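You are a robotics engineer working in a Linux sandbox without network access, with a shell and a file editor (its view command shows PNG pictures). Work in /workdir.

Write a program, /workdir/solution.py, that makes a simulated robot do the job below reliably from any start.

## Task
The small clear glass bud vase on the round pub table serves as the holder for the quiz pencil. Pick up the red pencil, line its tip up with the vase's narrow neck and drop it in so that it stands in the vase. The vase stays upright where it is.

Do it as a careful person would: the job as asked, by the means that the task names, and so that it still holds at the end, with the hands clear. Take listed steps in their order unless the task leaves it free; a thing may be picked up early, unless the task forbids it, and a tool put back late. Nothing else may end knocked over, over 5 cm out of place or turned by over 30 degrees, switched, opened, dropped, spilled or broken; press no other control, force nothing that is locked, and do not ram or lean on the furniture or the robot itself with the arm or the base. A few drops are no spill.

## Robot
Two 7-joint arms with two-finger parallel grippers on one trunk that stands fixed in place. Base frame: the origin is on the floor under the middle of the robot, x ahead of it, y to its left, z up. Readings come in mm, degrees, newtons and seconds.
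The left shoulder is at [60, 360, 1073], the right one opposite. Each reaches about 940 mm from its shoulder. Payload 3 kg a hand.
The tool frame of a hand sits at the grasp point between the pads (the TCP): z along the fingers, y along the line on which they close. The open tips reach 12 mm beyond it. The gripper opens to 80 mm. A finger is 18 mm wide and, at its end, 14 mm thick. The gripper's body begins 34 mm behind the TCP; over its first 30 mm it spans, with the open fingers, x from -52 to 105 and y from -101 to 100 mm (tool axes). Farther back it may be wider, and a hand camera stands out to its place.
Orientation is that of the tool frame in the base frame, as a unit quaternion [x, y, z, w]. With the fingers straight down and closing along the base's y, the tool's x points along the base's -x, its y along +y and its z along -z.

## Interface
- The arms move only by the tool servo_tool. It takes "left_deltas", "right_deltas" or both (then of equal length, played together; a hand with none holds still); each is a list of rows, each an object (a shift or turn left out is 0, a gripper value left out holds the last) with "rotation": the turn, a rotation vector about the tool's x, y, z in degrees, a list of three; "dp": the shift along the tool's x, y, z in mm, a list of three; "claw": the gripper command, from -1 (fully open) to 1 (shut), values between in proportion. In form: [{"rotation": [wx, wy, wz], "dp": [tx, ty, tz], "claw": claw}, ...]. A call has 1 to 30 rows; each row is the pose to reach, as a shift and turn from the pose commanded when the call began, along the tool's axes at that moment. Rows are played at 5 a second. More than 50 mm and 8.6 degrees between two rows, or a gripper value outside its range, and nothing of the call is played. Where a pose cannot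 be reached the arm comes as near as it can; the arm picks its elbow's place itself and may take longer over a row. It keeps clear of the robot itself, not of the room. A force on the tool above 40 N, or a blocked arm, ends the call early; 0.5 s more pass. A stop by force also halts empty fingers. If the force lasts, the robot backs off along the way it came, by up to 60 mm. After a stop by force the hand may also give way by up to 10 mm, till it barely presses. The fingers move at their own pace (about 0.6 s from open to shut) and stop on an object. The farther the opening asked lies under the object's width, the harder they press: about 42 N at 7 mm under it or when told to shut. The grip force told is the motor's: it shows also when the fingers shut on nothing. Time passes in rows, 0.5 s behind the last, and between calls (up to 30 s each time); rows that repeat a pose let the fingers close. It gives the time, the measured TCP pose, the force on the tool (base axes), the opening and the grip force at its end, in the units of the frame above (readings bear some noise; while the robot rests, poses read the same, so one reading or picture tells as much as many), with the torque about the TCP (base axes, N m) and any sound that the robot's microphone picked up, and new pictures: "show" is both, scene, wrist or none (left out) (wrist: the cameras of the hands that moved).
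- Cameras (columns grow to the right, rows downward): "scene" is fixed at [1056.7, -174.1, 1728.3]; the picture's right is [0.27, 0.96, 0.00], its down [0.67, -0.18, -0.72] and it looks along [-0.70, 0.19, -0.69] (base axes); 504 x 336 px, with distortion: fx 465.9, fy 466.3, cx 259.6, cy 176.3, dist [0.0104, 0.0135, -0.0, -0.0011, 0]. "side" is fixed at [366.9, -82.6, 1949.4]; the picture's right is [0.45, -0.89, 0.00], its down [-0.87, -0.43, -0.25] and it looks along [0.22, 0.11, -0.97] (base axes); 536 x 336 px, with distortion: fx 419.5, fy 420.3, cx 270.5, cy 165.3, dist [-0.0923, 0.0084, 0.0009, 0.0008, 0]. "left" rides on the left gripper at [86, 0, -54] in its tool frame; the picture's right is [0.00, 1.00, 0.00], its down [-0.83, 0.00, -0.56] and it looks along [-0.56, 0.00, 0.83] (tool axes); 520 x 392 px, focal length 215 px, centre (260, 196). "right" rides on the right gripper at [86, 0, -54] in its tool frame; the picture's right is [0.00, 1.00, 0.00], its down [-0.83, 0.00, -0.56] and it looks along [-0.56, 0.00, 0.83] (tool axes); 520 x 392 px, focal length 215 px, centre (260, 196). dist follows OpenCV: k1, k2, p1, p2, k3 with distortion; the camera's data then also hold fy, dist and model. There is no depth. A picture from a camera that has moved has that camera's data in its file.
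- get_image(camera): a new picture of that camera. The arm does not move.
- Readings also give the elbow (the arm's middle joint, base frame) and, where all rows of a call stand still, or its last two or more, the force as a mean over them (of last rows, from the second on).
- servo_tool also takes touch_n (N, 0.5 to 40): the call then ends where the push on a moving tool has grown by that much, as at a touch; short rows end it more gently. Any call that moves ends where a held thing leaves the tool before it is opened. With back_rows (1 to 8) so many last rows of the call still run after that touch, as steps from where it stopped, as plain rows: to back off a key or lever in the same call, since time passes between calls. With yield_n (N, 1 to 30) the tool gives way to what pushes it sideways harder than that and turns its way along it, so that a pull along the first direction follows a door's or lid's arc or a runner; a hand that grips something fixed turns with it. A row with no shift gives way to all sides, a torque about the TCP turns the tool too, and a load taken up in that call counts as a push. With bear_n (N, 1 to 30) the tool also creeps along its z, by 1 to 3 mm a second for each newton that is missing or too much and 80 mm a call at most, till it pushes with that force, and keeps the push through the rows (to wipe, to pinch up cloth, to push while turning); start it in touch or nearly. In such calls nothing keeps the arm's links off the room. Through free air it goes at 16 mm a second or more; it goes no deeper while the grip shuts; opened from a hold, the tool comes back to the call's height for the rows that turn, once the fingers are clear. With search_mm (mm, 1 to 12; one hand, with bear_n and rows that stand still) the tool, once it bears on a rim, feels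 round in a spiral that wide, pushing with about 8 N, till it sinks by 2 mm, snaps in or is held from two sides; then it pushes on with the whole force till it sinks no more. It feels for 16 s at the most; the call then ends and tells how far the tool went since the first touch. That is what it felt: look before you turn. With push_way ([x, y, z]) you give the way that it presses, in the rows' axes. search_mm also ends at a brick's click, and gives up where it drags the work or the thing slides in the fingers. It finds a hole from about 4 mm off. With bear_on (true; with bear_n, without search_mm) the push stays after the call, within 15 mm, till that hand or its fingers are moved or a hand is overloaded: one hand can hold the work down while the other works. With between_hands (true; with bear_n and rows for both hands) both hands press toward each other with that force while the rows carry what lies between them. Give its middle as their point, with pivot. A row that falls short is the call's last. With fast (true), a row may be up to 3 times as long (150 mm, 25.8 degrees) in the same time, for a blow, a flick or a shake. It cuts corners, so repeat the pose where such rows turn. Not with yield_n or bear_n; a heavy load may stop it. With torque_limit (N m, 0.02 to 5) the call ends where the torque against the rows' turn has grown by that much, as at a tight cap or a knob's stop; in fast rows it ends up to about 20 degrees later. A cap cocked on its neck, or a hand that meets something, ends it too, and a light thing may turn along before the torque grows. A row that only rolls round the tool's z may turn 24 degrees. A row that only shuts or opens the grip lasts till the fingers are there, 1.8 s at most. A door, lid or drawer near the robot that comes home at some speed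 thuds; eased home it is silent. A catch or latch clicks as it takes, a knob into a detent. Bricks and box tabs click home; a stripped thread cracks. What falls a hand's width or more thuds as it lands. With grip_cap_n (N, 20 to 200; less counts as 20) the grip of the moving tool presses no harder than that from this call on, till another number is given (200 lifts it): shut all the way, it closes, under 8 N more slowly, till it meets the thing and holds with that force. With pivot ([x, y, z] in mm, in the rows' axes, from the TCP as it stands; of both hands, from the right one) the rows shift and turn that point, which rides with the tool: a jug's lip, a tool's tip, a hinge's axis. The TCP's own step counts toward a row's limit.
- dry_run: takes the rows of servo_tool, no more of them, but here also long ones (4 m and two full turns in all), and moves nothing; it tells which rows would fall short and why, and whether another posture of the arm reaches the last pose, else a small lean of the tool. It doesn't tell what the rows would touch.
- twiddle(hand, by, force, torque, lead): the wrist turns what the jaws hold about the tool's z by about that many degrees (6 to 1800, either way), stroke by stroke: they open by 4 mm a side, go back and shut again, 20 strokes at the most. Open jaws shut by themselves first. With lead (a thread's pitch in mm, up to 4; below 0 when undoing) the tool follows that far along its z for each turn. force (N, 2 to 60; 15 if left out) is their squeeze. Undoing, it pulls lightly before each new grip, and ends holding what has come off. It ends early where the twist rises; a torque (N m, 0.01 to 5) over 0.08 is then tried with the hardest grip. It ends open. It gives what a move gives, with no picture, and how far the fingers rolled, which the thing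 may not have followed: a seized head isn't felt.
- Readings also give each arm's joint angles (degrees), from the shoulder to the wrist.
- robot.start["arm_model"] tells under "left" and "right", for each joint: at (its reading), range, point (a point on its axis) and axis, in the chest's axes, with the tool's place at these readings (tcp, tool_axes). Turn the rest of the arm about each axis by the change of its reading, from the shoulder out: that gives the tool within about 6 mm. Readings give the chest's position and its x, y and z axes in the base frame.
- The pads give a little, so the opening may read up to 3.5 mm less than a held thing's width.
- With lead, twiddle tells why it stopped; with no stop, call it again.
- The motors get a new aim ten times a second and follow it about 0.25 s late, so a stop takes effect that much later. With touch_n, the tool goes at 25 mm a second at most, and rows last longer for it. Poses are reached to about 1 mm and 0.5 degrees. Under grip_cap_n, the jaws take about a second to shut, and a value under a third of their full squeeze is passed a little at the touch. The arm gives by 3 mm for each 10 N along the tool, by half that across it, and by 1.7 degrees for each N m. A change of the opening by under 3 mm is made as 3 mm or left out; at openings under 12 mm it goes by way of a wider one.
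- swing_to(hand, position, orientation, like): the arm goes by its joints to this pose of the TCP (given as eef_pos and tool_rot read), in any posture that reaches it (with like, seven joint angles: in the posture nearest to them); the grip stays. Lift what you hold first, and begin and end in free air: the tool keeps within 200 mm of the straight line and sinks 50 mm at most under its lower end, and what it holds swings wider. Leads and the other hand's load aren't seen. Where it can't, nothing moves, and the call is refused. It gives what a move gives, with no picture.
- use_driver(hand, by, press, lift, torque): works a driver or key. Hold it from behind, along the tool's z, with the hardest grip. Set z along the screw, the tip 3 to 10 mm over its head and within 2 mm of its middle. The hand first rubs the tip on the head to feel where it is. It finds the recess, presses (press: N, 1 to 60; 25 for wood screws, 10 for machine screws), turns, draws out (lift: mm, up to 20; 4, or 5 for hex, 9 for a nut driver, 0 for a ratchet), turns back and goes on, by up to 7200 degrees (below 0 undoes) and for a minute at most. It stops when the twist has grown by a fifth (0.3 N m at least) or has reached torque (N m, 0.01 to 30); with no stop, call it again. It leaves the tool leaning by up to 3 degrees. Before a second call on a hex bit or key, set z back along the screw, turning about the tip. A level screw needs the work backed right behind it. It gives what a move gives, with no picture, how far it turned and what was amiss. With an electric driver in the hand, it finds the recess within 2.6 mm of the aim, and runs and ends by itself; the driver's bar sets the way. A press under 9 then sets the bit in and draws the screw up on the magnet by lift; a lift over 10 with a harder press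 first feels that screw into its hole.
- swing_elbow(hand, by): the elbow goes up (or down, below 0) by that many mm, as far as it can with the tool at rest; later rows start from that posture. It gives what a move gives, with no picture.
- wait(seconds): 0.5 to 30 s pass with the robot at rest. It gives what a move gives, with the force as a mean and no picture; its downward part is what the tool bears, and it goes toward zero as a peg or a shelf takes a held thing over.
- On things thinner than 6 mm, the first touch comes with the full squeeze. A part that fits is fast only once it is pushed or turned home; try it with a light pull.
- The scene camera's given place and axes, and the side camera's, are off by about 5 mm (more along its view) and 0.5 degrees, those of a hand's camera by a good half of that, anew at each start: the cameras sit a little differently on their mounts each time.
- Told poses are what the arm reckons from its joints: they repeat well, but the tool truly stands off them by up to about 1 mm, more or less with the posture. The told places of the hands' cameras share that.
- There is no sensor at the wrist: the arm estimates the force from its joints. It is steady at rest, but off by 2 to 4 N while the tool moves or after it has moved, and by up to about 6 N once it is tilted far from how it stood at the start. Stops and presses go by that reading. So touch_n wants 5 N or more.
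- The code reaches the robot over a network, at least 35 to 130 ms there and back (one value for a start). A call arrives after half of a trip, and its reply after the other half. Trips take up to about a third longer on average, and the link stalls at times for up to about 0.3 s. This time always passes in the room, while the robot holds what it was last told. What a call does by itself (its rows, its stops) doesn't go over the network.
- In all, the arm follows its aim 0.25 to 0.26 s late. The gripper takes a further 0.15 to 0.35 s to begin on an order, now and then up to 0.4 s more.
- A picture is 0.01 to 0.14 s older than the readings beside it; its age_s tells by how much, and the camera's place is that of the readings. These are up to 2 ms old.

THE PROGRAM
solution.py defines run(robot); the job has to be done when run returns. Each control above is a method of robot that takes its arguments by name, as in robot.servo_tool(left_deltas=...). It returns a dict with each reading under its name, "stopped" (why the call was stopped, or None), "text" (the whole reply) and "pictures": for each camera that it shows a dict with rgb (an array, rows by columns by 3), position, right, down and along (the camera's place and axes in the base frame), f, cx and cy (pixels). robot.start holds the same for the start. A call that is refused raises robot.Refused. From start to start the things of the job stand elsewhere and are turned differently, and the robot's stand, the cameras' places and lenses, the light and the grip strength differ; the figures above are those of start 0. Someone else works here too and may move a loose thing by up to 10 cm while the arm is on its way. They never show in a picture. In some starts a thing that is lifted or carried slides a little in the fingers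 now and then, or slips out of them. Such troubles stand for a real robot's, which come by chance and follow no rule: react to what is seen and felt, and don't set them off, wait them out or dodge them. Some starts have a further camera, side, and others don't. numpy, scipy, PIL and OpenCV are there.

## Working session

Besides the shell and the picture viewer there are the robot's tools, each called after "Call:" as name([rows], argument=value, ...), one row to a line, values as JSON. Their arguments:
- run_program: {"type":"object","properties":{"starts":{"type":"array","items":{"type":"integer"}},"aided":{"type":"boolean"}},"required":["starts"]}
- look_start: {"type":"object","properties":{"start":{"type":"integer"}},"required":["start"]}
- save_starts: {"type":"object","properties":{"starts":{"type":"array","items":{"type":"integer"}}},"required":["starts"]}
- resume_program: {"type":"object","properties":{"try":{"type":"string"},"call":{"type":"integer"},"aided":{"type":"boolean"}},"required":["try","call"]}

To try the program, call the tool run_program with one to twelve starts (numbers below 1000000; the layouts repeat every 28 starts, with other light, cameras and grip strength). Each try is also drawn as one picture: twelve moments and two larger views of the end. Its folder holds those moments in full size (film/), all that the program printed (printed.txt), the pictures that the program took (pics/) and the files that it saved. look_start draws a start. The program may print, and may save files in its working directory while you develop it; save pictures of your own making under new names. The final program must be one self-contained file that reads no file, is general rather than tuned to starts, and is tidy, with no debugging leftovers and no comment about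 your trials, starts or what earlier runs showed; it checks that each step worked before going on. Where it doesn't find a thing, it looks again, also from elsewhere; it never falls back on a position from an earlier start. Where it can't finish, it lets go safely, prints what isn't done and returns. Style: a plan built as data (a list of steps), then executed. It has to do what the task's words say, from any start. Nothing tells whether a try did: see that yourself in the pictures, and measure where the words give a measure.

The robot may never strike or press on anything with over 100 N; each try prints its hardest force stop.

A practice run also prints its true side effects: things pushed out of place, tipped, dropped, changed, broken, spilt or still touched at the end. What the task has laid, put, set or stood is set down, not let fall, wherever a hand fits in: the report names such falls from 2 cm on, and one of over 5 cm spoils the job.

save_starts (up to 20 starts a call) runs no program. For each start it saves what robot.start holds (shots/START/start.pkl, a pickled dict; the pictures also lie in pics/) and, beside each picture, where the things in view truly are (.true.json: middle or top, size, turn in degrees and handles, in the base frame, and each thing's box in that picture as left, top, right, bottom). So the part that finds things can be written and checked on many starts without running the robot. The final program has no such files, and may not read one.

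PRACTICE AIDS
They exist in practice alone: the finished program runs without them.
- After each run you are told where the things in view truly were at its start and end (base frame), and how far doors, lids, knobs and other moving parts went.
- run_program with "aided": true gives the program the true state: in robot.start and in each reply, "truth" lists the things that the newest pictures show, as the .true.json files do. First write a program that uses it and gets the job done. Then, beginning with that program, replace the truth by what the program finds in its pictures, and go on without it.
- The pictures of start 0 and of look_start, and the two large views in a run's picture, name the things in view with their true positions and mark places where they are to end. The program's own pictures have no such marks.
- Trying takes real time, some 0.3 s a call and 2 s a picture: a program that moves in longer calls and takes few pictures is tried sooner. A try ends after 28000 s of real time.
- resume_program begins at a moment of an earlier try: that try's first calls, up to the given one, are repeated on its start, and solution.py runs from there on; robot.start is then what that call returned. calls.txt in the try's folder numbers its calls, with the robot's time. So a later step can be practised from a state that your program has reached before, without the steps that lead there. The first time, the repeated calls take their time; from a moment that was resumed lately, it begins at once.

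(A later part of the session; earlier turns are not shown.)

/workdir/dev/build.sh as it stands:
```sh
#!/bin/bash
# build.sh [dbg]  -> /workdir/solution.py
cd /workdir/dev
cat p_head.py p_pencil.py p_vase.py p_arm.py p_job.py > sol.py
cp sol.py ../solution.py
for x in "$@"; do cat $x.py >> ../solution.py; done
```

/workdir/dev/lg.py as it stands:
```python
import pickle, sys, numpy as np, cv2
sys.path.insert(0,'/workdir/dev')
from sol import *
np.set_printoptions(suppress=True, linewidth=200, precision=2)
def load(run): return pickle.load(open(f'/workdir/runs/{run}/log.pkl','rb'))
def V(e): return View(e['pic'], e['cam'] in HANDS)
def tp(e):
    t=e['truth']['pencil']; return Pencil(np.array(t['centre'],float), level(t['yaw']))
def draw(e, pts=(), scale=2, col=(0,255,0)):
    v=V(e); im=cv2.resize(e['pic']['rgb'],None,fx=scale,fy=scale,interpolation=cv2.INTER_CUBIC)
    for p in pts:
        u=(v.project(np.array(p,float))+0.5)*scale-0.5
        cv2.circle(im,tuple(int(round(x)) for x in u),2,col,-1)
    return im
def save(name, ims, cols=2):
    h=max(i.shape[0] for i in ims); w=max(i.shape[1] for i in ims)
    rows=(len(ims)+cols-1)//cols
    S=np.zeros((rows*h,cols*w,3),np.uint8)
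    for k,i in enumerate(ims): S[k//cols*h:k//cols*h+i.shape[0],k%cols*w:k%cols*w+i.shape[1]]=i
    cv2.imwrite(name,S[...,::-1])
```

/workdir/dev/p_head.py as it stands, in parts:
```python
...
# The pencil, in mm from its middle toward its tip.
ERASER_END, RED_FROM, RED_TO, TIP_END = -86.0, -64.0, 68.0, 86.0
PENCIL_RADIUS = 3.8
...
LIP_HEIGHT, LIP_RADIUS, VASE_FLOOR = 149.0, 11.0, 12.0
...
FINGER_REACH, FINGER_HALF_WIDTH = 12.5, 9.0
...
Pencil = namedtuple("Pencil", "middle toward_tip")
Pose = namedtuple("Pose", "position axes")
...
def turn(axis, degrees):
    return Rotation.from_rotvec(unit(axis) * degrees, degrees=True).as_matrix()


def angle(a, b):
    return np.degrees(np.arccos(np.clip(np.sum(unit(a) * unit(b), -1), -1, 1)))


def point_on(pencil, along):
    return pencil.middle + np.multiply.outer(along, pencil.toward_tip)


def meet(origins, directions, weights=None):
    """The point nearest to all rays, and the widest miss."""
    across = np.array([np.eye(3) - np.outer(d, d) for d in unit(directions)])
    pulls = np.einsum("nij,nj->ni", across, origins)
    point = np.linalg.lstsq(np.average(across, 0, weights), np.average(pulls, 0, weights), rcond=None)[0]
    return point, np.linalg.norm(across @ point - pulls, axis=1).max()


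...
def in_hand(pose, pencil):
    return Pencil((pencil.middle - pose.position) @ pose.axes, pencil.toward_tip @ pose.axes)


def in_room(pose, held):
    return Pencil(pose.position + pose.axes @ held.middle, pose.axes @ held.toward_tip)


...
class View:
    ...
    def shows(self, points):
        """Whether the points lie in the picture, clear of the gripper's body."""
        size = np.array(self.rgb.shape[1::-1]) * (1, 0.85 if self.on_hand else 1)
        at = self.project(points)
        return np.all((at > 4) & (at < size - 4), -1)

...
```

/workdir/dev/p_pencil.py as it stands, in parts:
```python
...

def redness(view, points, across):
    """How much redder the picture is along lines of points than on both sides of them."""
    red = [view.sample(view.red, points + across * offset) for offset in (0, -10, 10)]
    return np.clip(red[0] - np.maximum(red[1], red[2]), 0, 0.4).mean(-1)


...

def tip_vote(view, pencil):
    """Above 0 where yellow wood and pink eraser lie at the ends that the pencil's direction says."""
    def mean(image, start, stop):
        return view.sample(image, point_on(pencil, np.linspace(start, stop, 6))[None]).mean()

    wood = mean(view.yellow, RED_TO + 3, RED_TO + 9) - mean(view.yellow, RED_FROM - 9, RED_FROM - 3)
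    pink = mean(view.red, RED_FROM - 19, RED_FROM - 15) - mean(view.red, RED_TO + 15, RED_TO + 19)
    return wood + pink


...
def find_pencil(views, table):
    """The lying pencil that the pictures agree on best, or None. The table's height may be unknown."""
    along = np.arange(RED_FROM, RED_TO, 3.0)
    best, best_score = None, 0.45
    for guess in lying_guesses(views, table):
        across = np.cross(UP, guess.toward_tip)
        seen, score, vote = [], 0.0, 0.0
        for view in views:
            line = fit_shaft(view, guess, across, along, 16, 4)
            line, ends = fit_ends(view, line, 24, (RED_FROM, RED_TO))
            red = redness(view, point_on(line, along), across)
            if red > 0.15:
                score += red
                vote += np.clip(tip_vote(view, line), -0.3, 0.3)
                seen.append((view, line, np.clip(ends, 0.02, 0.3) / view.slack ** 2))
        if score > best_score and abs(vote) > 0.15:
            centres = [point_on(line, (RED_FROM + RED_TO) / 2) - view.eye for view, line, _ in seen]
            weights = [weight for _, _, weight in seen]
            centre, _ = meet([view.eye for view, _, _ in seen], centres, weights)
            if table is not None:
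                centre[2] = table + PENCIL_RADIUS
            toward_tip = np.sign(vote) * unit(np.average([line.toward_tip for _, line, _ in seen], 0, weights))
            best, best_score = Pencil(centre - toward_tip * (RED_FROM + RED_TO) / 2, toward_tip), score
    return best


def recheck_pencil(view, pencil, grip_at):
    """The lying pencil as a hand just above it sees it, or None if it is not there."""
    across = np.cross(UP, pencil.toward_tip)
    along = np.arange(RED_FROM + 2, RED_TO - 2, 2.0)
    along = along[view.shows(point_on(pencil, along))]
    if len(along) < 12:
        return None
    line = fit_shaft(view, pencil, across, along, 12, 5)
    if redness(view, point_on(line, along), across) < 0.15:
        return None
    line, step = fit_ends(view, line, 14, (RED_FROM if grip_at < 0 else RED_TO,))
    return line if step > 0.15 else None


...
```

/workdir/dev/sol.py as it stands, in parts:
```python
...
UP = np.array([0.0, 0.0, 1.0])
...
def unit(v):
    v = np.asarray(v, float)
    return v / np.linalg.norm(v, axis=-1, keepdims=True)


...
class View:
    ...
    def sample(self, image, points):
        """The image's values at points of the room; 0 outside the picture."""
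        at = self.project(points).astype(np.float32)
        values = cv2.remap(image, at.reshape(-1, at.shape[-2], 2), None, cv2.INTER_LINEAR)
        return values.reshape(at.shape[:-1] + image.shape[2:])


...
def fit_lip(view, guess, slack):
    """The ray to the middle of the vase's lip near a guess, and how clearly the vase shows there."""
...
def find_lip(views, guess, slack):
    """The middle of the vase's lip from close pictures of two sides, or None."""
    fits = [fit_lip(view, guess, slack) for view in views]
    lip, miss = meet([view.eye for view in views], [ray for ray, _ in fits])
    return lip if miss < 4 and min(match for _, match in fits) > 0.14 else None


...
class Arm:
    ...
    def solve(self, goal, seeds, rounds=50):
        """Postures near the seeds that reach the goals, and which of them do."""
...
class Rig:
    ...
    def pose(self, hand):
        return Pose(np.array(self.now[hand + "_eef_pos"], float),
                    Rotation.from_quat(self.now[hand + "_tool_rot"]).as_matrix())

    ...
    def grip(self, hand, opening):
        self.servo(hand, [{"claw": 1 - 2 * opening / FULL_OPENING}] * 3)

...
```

View /workdir/dev/a.png

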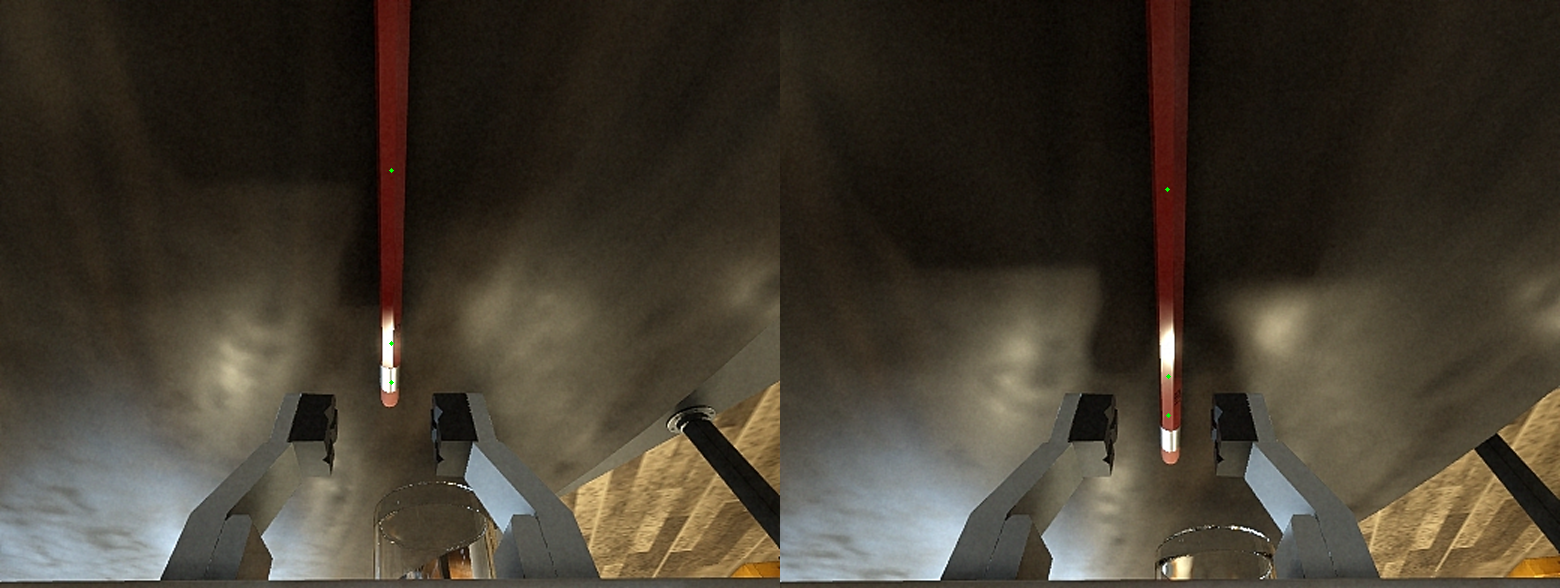

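```bash
cd /workdir/dev; python3 -c "
from lg import *
ims=[]
for run in ['008_start1','008_start3','008_start4','008_start5','008_start6']:
  L=load(run); k=0
  for e in L:
    if e['step']=='line_up' and 'pencil' in e.get('fresh',[]) and e['truth']['pencil']['tilt']>88:
        v=V(e); c=np.array(e['truth']['pencil']['centre'],float)
        across=unit(np.cross(UP,c-v.eye))
        s=np.arange(100,-160,-1/3.)[:,None,None]; t=np.arange(-20,20,1/3.)[None,:,None]
        im=v.sample(v.rgb,c+s*UP+t*across).clip(0,255).astype(np.uint8).copy()
        for a in (86,64,-68,-86): cv2.line(im,(0,int((100-a)*3)),(25,int((100-a)*3)),(0,255,0),1)
        lz=e['truth']['bud vase']['centre'][2]+74-c[2]; cv2.line(im,(0,int((100-lz)*3)),(25,int((100-lz)*3)),(0,255,255),1)
        ims.append(im); k+=1
        print(run,e['n'],e['cam'],c,e['now'][e['hand']+'_eef_pos'], e['truth']['pencil']['size'] if 'size' in e['truth']['pencil'] else '')
        if k==2: break
save('a.png',ims,10)
"
```

```text
008_start1 57 left [ 788.   92. 1332.] [775.6, 69.1, 1391.9] [172.0, 8.0, 8.0]
008_start1 60 left [ 788.   92. 1332.] [775.5, 69.2, 1391.9] [172.0, 8.0, 8.0]
008_start3 53 left [ 719.  -51. 1329.] [719.3, -60.4, 1386.2] [172.0, 8.0, 8.0]
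008_start3 55 left [ 719.  -51. 1329.] [719.3, -60.5, 1386.3] [172.0, 8.0, 8.0]
008_start4 29 right [ 814.   -6. 1334.] [809.6, 1.3, 1390.6] [172.0, 8.0, 8.0]
008_start4 31 right [ 814.   -6. 1334.] [809.7, 1.3, 1390.7] [172.0, 8.0, 8.0]
008_start5 46 left [ 636.   88. 1331.] [637.0, 75.1, 1394.3] [172.0, 8.0, 8.0]
008_start5 48 left [ 636.   88. 1331.] [636.7, 75.1, 1394.3] [172.0, 8.0, 8.0]
008_start6 98 left [ 867. -113. 1325.] [861.0, -119.6, 1390.0] [172.0, 8.0, 8.0]
008_start6 100 left [ 867. -113. 1325.] [861.1, -119.6, 1389.9] [172.0, 8.0, 8.0]
```

View /workdir/dev/a.png

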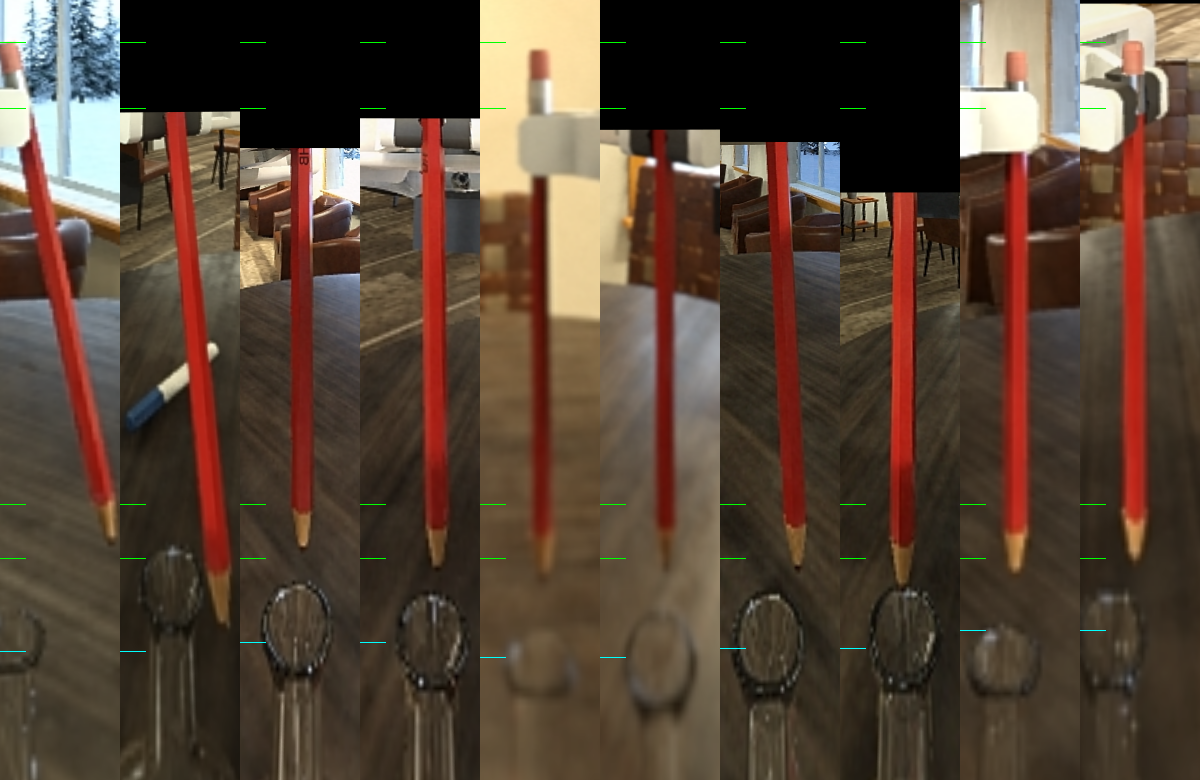

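```bash
cd /workdir; head -48 runs/008_start4/printed.txt | cut -c1-200 | tr -s ' ' | awk '/lip match/{printf "%s ", $3; next}{print}'; sed -n 30,60p runs/008_start4/calls.txt | cut -c1-220
```

```text
0.32 0.18 [ 4 t=7 cpu 3] find_things None table 1065.5 lip [ 814.3 -6.5 1214.5] pencil [ 642.2 -49. 1069.3]
[ 4 t=7 cpu 1] make_reachable None table 1065.5 lip [ 814.3 -6.5 1214.5] pencil [ 642.2 -49. 1069.3]
 REFUSED 11 swing_to it found no way there; nothing moved {'hand': '', 'position': array([ 776.2, -115.5, 1298.9]), 'like': array([ 3.2, 38.7, 4.5, 45. , 56.1, 88.4, 32.1]), 'orientation': array([ 
0.22  PENCIL 19 32.7 [644.0, -47.0, 1070.0] -> [640.0, -47.0, 1070.0] -101.0 2
[ 21 t=37 cpu 1] pick_up left table 1066.3 lip [ 814.3 -6.5 1214.5] pencil [ 639.4 -55.1 1069.3]
[ 27 t=49 cpu 1] carry left table 1066.3 lip [ 814.3 -6.5 1214.5] pencil [ 639.4 -55.1 1069.3]
0.22 0.24  measure 31 [4. 1.7] held (array([-65.9, 2. , 8.7]), array([-1. , -0.019, -0.023])) true p-v [ -2. 0. 119.] tilt 90 est [ -1.7 0.6 108.4]
0.27 0.22  measure 36 [1.2 0.5] held (array([-66.3, 1.6, 9. ]), array([-0.999, -0.026, -0.031])) true p-v [ 0. 0. 123.] tilt 91 est [ 1.2 -0.3 110.1]
[ 36 t=58 cpu 0] line_up left table 1066.3 lip [ 813.4 -8.1 1217.6] pencil [ 639.4 -55.1 1069.3]
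0.16 0.20  measure 41 [2. 2.] held (array([-65.3, 1.5, 8. ]), array([-1. , 0.014, -0.011])) true p-v [-1. 1. 88.] tilt 91 est [-0.3 1.8 77.8]
[ 43 t=66 cpu 0] lower left table 1066.3 lip [ 813.8 -8.1 1216.5] pencil [ 639.4 -55.1 1069.3]
Could not lower it into the vase: the pencil met something on its way down.
0.21 0.13 0.27 0.21 [ 65 t=96 cpu 1] carry left table 1066.3 lip [ 812.7 -8. 1217.3] pencil [ 639.4 -55.1 1069.3]
0.24 0.29  measure 69 [4.3 2.2] held (array([-65.6, 2. , 7.1]), array([-0.999, -0.019, -0.031])) true p-v [ -2. 0. 124.] tilt 90 est [ -1.9 0.3 112.6]
0.28 0.21  measure 74 [1.3 0.4] held (array([-65.5, 1.7, 7.8]), array([-0.999, -0.015, -0.04 ])) true p-v [ -1. 0. 123.] tilt 91 est [ 0.7 0.7 110.8]
[ 74 t=104 cpu 0] line_up left table 1066.3 lip [ 813.4 -8.6 1217.4] pencil [ 639.4 -55.1 1069.3]
0.21 0.18  measure 79 [2.9 1.3] held (array([-66.1, 2.1, 6.7]), array([-1. , -0.022, -0.021])) true p-v [-1. -2. 88.] tilt 92 est [ 0. -1.3 76. ]
0.19 0.08  measure 85 False held (array([-69.7, 1.5, 6.9]), array([-0.999, -0.009, -0.033])) true p-v [-1. -1. 36.] tilt 90 est [ 0.7 -0.6 22.3]
[ 88 t=120 cpu 0] lower left table 1066.3 lip [ 812.9 -7.6 1216.5] pencil [ 639.4 -55.1 1069.3]
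[ 90 t=124 cpu 0] let_go left table 1066.3 lip [ 812.9 -7.6 1216.5] pencil [ 639.4 -55.1 1069.3]
0.12 0.13 [ 93 t=126 cpu 0] check_result left table 1066.3 lip [ 812.9 -7.6 1216.5] pencil [ 639.4 -55.1 1069.3]
Could not check that it stands in the vase: the pencil is not seen standing in the vase.
0.12 0.13 [129 t=167 cpu 2] find_things left table 1066.3 lip [ 812.9 -7.6 1216.5] pencil False
30 53.8 s get_image
31 54.8 s servo_tool
32 55.6 s swing_to
33 55.6 s get_image
34 58.2 s swing_to
35 58.2 s get_image
36 59.5 s servo_tool
37 61.1 s servo_tool
38 61.1 s get_image
39 63.0 s swing_to
40 63.0 s get_image
41 64.9 s servo_tool
42 66.2 s servo_tool
43 68.0 s servo_tool
44 69.9 s swing_to
45 71.7 s swing_to
46 71.8 s get_image
47 71.8 s get_image
48 71.9 s get_image
49 75.8 s swing_to
50 77.3 s swing_to
51 77.3 s get_image
52 79.9 s swing_to
53 80.0 s get_image
54 81.8 s swing_to
55 83.6 s swing_to
56 86.8 s swing_to
57 88.2 s swing_to
58 88.3 s get_image
59 90.1 s swing_to
60 90.2 s get_image
```

```bash
cd /workdir; for d in runs/00[3-7]_* runs/008_start1; do echo "== $d"; grep -n "Could not\|SOUND\|left the tool\|pick_up\|stands in" $d/printed.txt | cut -c1-150 | head -14; done; python3 - <<'EOF'
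import json,glob
for i in range(28):
    T={}
    for f in glob.glob(f'/workdir/shots/{i}/pics/*.true.json'):
        d=json.load(open(f)); d=d if isinstance(d,list) else d.get('things',d)
        for t in d:
            if 'centre' in t: T[t['name']]=(t['centre'][:2],t.get('yaw'))
    print(i,{k:v for k,v in T.items() if k not in('pencil','bud vase')})
EOF
```

```text
== runs/003_start0
== runs/004_start0
== runs/005_start0
9:   stop 18 stopped in row 4 (left hand): the held thing left the tool; the commanded pose is now the measured one [688.7, 127.6, 1105.3] [601.0, -15
10:[ 19 t=30 cpu 1] pick_up left table 1066.2 lip [ 630.9 -144.1 1213.3] pencil [ 626.   139.  1066.7]
11:Could not pick up the pencil: the pencil is not in the fingers.
18:   stop 43 stopped in row 9 (left hand): the held thing left the tool; the commanded pose is now the measured one [688.6, 129.4, 1237.1] [601.0, -1
19:[ 43 t=64 cpu 1] pick_up left table 1066.0 lip [ 630.5 -145.1 1215.4] pencil [ 622.8  139.7 1070. ]
20:Could not pick up the pencil: the left hand fell short of its goal (stopped in row 9 (left hand): the held thing left the tool; the commanded pose 
27:   stop 67 stopped in row 9 (left hand): the held thing left the tool; the commanded pose is now the measured one [691.7, 129.3, 1229.1] [601.0, -1
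28:   SOUND 67 heard thud
29:[ 67 t=99 cpu 1] pick_up left table 1066.0 lip [ 630.1 -145.3 1215.1] pencil [ 627.3  139.5 1069.8]
30:Could not pick up the pencil: the left hand fell short of its goal (stopped in row 9 (left hand): the held thing left the tool; the commanded pose 
== runs/005_start1
8:[ 21 t=34 cpu 1] pick_up right table 1066.3 lip [ 786.1   75.3 1218. ] pencil [ 582.4  -51.  1070.1]
12:Could not line its tip up with the neck: it found no way there; nothing moved.
14:Could not find the pencil and the vase: the pencil was not found on the table.
16:Could not find the pencil and the vase: the pencil was not found on the table.
== runs/006_start0
== runs/007_start1
== runs/008_start1
6:   stop 19 stopped in row 4 (right hand): the held thing left the tool; the commanded pose is now the measured one [754.9, 141.6, 1290.4] [643.0, -7
7:[ 20 t=34 cpu 1] pick_up right table 1066.3 lip [ 788.1   75.  1216. ] pencil [ 582.1  -50.9 1070.8]
8:Could not pick up the pencil: the pencil is not in the fingers.
14:[ 49 t=78 cpu 1] pick_up right table 1066.3 lip [ 780.2   77.  1215.7] pencil [ 582.4  -52.2 1070.1]
40:The pencil stands in the vase.
0 {'marker': ([721.0, -269.0], -135.0)}
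1 {'marker': ([792.0, -198.0], -135.0)}
2 {}
3 {'marker': ([792.0, -269.0], -135.0)}
4 {}
5 {'marker': ([757.0, -304.0], -135.0)}
6 {'marker': ([827.0, -304.0], -135.0)}
7 {'marker': ([757.0, -304.0], -135.0)}
8 {'marker': ([827.0, -304.0], -135.0)}
9 {'marker': ([757.0, -233.0], -135.0)}
10 {}
11 {'marker': ([757.0, -233.0], -135.0)}
12 {'marker': ([580.0, -198.0], -135.0)}
13 {'marker': ([792.0, -198.0], -135.0)}
14 {}
15 {'marker': ([792.0, -269.0], -135.0)}
16 {'marker': ([827.0, -233.0], -135.0)}
17 {'marker': ([827.0, -304.0], -135.0)}
18 {}
19 {'marker': ([827.0, -233.0], -135.0)}
20 {'marker': ([757.0, -233.0], -135.0)}
21 {'marker': ([792.0, -339.0], -135.0)}
22 {'marker': ([792.0, -339.0], -135.0)}
23 {'marker': ([792.0, -269.0], -135.0)}
24 {'marker': ([792.0, -269.0], -135.0)}
25 {'marker': ([721.0, -269.0], -135.0)}
26 {'marker': ([757.0, -304.0], -135.0)}
27 {'marker': ([757.0, -304.0], -135.0)}
```

```bash
cd /workdir/dev; cp -r /workdir/dev /workdir/dev_v1; python3 - <<'EOF'
import re
s=open('p_pencil.py').read()
a=s.index('def redness'); b=s.index('def tip_vote')
s=s[:a]+'''def red_profile(view, points, across):
    """How much redder the picture is at these points than on both sides of them."""
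    red = [view.sample(view.red, np.atleast_2d(points + across * offset)[None])[0] for offset in (0, -10, 10)]
    return np.clip(red[0] - np.maximum(red[1], red[2]), 0, 0.4)


def fit_shaft(view, guess, across, along, slack, lean):
    """Shift and lean a guess sideways till it lies on the picture's red line."""
    shifts = np.linspace(-slack, slack, 49)
    slopes = np.radians(np.linspace(-lean, lean, 21))
    offsets = shifts[:, None, None] + slopes[:, None] * (along - along.mean())
    points = point_on(guess, along) + offsets[..., None] * across
    fit = sum(weight * view.sample(view.red, points + across * offset).mean(-1)
              for offset, weight in ((-7.5, -1), (-5.5, -1), (-3, 1), (-1, 1), (1, 1), (3, 1), (5.5, -1), (7.5, -1)))
    i, j = np.unravel_index(np.argmax(fit), fit.shape)
    return Pencil(guess.middle + (shifts[i] - slopes[j] * along.mean()) * across,
                  unit(guess.toward_tip + slopes[j] * across))


def fit_ends(view, line, slack, ends):
    """How far along itself to shift a pencil so that its paint ends where the picture's does, and how clearly."""
    facing = unit(np.cross(np.cross(line.toward_tip, view.eye - line.middle), line.toward_tip))
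    surface = Pencil(line.middle + PENCIL_RADIUS * facing, line.toward_tip)
    shifts = np.arange(-slack, slack + 0.1, 0.5)[:, None]
    reach = np.linspace(0.5, 8, 8)
    step = sum(view.sample(view.red, point_on(surface, shifts + end - np.sign(end) * reach)).mean(1)
               - view.sample(view.red, point_on(surface, shifts + end + np.sign(end) * reach)).mean(1)
               for end in ends)
    return shifts[np.argmax(step), 0], step.max() / len(ends)


'''+s[b:]
s=s.replace('''            line, ends = fit_ends(view, line, 24, (RED_FROM, RED_TO))
            red = redness(view, point_on(line, along), across)
''','''            shift, ends = fit_ends(view, line, 24, (RED_FROM, RED_TO))
            line = slid(line, shift)
            red = red_profile(view, point_on(line, along), across).mean()
''')
a=s.index('def recheck_pencil')
s=s[:a]+'''def recheck_pencil(view, pencil):
    """The lying pencil as a hand just above it sees it, or None if it is not there."""
    across = np.cross(UP, pencil.toward_tip)
    along = np.arange(RED_FROM + 2, RED_TO - 2, 2.0)
    along = along[view.shows(point_on(pencil, along))]
    if len(along) < 8:
        return None
    line = fit_shaft(view, pencil, across, along, 12, 5)
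    if red_profile(view, point_on(line, along), across).mean() < 0.13:
        return None
    for end in (ERASER_END, RED_TO):
        outward = end + np.sign(end) * np.arange(-30, 30.1)
        shown = view.shows(point_on(line, outward))
        if shown[:36].all():
            red = np.convolve(red_profile(view, point_on(line, outward[shown]), across), np.ones(3) / 3, "same")
            reddish = np.flatnonzero(red > 0.12)
            if len(reddish) and reddish[-1] < len(red) - 3:
                slant = abs(np.tan(np.radians(90 - angle(line.toward_tip, point_on(line, end) - view.eye))))
                return slid(line, outward[reddish[-1]] - end - np.sign(end) * 0.7 * PENCIL_RADIUS * slant)
            if shown.all():
                return None
    return line


def trace_shaft(views, line, along, slack, lean, square_to=None):
    """The line in the room that two pictures show near a guess, or None. It may be known to be square to an axis."""
    normals, offsets = [], []
    for view in views:
        across = unit(np.cross(line.toward_tip, line.middle - view.eye))
        shown = along[view.shows(point_on(line, along))]
        if len(shown) < 12:
            return None
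        fit = fit_shaft(view, line, across, shown, slack, lean)
        if red_profile(view, point_on(fit, shown), across).mean() < 0.08:
            return None
        normals.append(unit(np.cross(fit.toward_tip, fit.middle - view.eye)))
        offsets.append(normals[-1] @ fit.middle)
    toward_tip = np.linalg.svd(normals + ([] if square_to is None else [1.5 * square_to]))[2][-1]
    toward_tip *= np.sign(toward_tip @ line.toward_tip)
    anchor = np.linalg.solve(normals + [toward_tip], offsets + [toward_tip @ point_on(line, along[-1])])
    return Pencil(anchor - along[-1] * toward_tip, toward_tip)


def find_held(views, pose, held, lip):
    """The pencil in the fingers, from pictures of two sides, or None. It may have swivelled or slid in the grip."""
    guess, jaws = in_room(pose, held), pose.axes[:, 1]
    pivot = point_on(guess, gripped_at(held))
    along = np.arange(gripped_at(held) + 20, RED_TO - 2, 2.0)
    along = along[point_on(guess, along)[:, 2] > lip[2] + 4]

    def match(view, line):
        across = unit(np.cross(line.toward_tip, line.middle - view.eye))
        points = point_on(line, along) + np.arange(-8, 8.1, 2)[:, None, None] * across
        return red_profile(view, points, across).mean(-1).max()

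    swivels = [Pencil(pivot + turn(jaws, by) @ (guess.middle - pivot), turn(jaws, by) @ guess.toward_tip)
               for by in sorted(np.arange(-100, 100.1, 2), key=abs)]
    line = max(swivels, key=lambda line: sum(np.sqrt(match(view, line)) for view in views))
    for slack, lean in ((12, 5), (3, 1.5)):
        line = line and trace_shaft(views, line, along, slack, lean, jaws)
    if line is None or point_on(line, RED_TO)[2] < lip[2] + 15:
        return line
    (first, step), (second, other_step) = [fit_ends(view, line, 28, (RED_TO,)) for view in views]
    return slid(line, (first + second) / 2) if abs(first - second) < 8 and min(step, other_step) > 0.1 else line


def find_standing(views, lip):
    """The pencil standing in the vase, from pictures of two sides, or None."""
    line = Pencil(lip + UP * (VASE_FLOOR + TIP_END - LIP_HEIGHT), -UP)
    for slack, lean in ((12, 8), (3, 2)):
        line = line and trace_shaft(views, line, np.arange(RED_FROM, 20, 2.0), slack, lean)
    return line if line and angle(line.toward_tip, -UP) < 15 and off_axis(lip, line) < LIP_RADIUS else None
'''
open('p_pencil.py','w').write(s)
s=open('p_head.py').read()
s=s.replace('-86.0, -64.0, 68.0, 86.0','-86.0, -64.0, 72.0, 86.0')
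s=s.replace('''def meet(''','''def slid(pencil, by):
    return Pencil(point_on(pencil, by), pencil.toward_tip)


def off_axis(point, pencil):
    return np.linalg.norm(np.cross(point - pencil.middle, pencil.toward_tip))


def gripped_at(held):
    """Where along a held pencil the middle of the fingertips is."""
    return (np.array([0, 0, FINGER_REACH - PENCIL_RADIUS]) - held.middle) @ held.toward_tip


def meet(''')
open('p_head.py','w').write(s)
EOF
./build.sh dbg; cat > t6.py <<'EOF'
from lg import *
import glob,os
runs=[os.path.basename(d) for p in sys.argv[1:] for d in sorted(glob.glob(f'/workdir/runs/{p}*'))]
for run in runs:
    L=load(run); print('==',run)
    for i,e in enumerate(L):
        if e['step'] in('pick_up','make_reachable') and e['cam']==e['hand'] and e['now'][e['cam']+'_eef_pos'][2]<1125 and (run!='008_start2' or e['n']<40):
            p=Pencil(*e['pencil']); r=recheck_pencil(V(e),p); t=tp(e)
            f=lambda q:np.array([(q.middle-t.middle)@t.toward_tip,(q.middle-t.middle)@np.cross(UP,t.toward_tip),q.middle[2]-t.middle[2]]).round(1)
            print(' lie',e['n'],f(p),'->',r and f(r), r and angle(r.toward_tip,t.toward_tip).round(1))
        if e['step'] in('line_up','lower','check_result') and i and L[i-1]['step']==e['step'] and L[i-1]['cam']==e['cam'] and not L[i-1].get('used'):
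            e['used']=True; views=[V(L[i-1]),V(e)]; h=e['hand']; T=e['truth']
            lip=find_lip(views,e['lip'],14); ms=np.array([fit_lip(v,e['lip'],14)[1] for v in views])
            l=lip if lip is not None else e['lip']
            tr=np.subtract(T['pencil']['centre'],T['bud vase']['centre'])-(0,0,74)
            if e['step']=='check_result':
                r=find_standing(views,l); print(' stand',ms,r and (r.middle-l,r.toward_tip),tr); continue
            pose=Pose(np.array(e['now'][h+'_eef_pos']),Rotation.from_quat(e['now'][h+'_tool_rot']).as_matrix())
            r=find_held(views,pose,Pencil(*e['held']),l)
            print(' held',e['n'],ms,r and (r.middle-l-tr),r and np.degrees(in_hand(pose,r).toward_tip[1:]),r and in_hand(pose,r).middle)
EOF
python3 t6.py 008
```

```text
== 008_start1
 lie 14 [0.7 2.4 0.8] -> [-4.4  2.4  0.8] 0.4
 lie 16 [0.7 2.4 0.8] -> [-6.   2.4  0.8] 0.4
 lie 43 [3.1 0.9 0.1] -> [-5.1  1.4  0.1] 0.2
 lie 45 [0.6 1.4 0.1] -> [-5.1  1.9  0.1] 0.2
 held 60 [0.3  0.25] [-0.66  0.76 -2.2 ] [-0.18 11.79] [-59.99   2.95  27.19]
 held 76 [0.3  0.24] [-0.6   1.45 -1.91] [-0.16 12.32] [-59.8   -1.83  27.94]
 held 84 [0.24 0.26] [-0.49  1.75 -2.4 ] [-0.08 12.12] [-60.23  -1.28  28.01]
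 held 93 [0.26 0.22] [-1.27  1.67 -7.51] [-0.17 12.23] [-67.08  -0.8   29.07]
 held 102 [0.21 0.14] [-1.41  0.44 -7.82] [-0.18 12.01] [-67.85  -0.25  28.78]
 stand [0.23 0.19] (array([ -2.26,   3.01, -51.08]), array([ 0.01, -0.03, -1.  ])) [  0.   1. -51.]
== 008_start2
 lie 12 [-43.   53.6  -3.6] -> None None
 lie 33 [ 4.9  1.7 -3.6] -> [-10.1   2.1  -3.6] 0.0
 lie 35 [18.8  2.1 -3.6] -> None None
== 008_start3
 lie 12 [-42.6  66.6  -2.3] -> None None
 lie 35 [-0.1  1.8 -2.3] -> [ 0.   1.3 -2.3] 0.7
 lie 37 [ 3.9  1.4 -2.3] -> [-0.8  1.3 -2.3] 0.7
 held 55 [0.27 0.28] [ 0.41 -0.21 -1.57] [  0.14 -11.6 ] [-58.21   4.27  -5.4 ]
 held 60 [0.31 0.24] [ 1.22 -0.37 -2.02] [  0.24 -11.76] [-59.11   5.16  -5.72]
 held 65 [0.24 0.26] [ -0.37   0.55 -11.4 ] [  0.16 -11.78] [-67.5    4.41  -6.87]
 held 71 [0.26 0.27] [ -0.43  -0.27 -10.06] [  0.1  -12.06] [-66.7    4.54  -6.78]
 stand [0.18 0.23] (array([  0.43,  -1.13, -51.  ]), array([ 0., -0., -1.])) [  0.   0. -51.]
== 008_start4
 lie 15 [ 2.3 -1.4 -0.7] -> [ 1.2 -2.9 -0.7] 0.3
 lie 17 [ 8.3 -2.8 -0.7] -> [ 1.5 -3.  -0.7] 0.3
 held 31 [0.22 0.24] [ 1.48  1.12 -3.43] [-0.35 -1.19] [-58.74   0.8    8.87]
 held 36 [0.27 0.22] [ 1.59  0.27 -5.23] [-0.16 -1.34] [-58.63   1.11   8.83]
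 held 41 [0.16 0.2 ] [  0.8    0.99 -11.12] [-0.12 -0.58] [-66.27   1.34   7.96]
 held 52 [0.14 0.23] None None NoneTraceback (most recent call last):
  File "/workdir/dev/t6.py", line 13, in <module>
    lip=find_lip(views,e['lip'],14); ms=np.array([fit_lip(v,e['lip'],14)[1] for v in views])
  File "/workdir/dev/sol.py", line 408, in find_lip
    fits = [fit_lip(view, guess, slack) for view in views]
            ~~~~~~~^^^^^^^^^^^^^^^^^^^^
  File "/workdir/dev/sol.py", line 398, in fit_lip
    sight = unit(guess - view.eye)
                 ~~~~~~^~~~~~~~~~
TypeError: unsupported operand type(s) for -: 'NoneType' and 'float'
```

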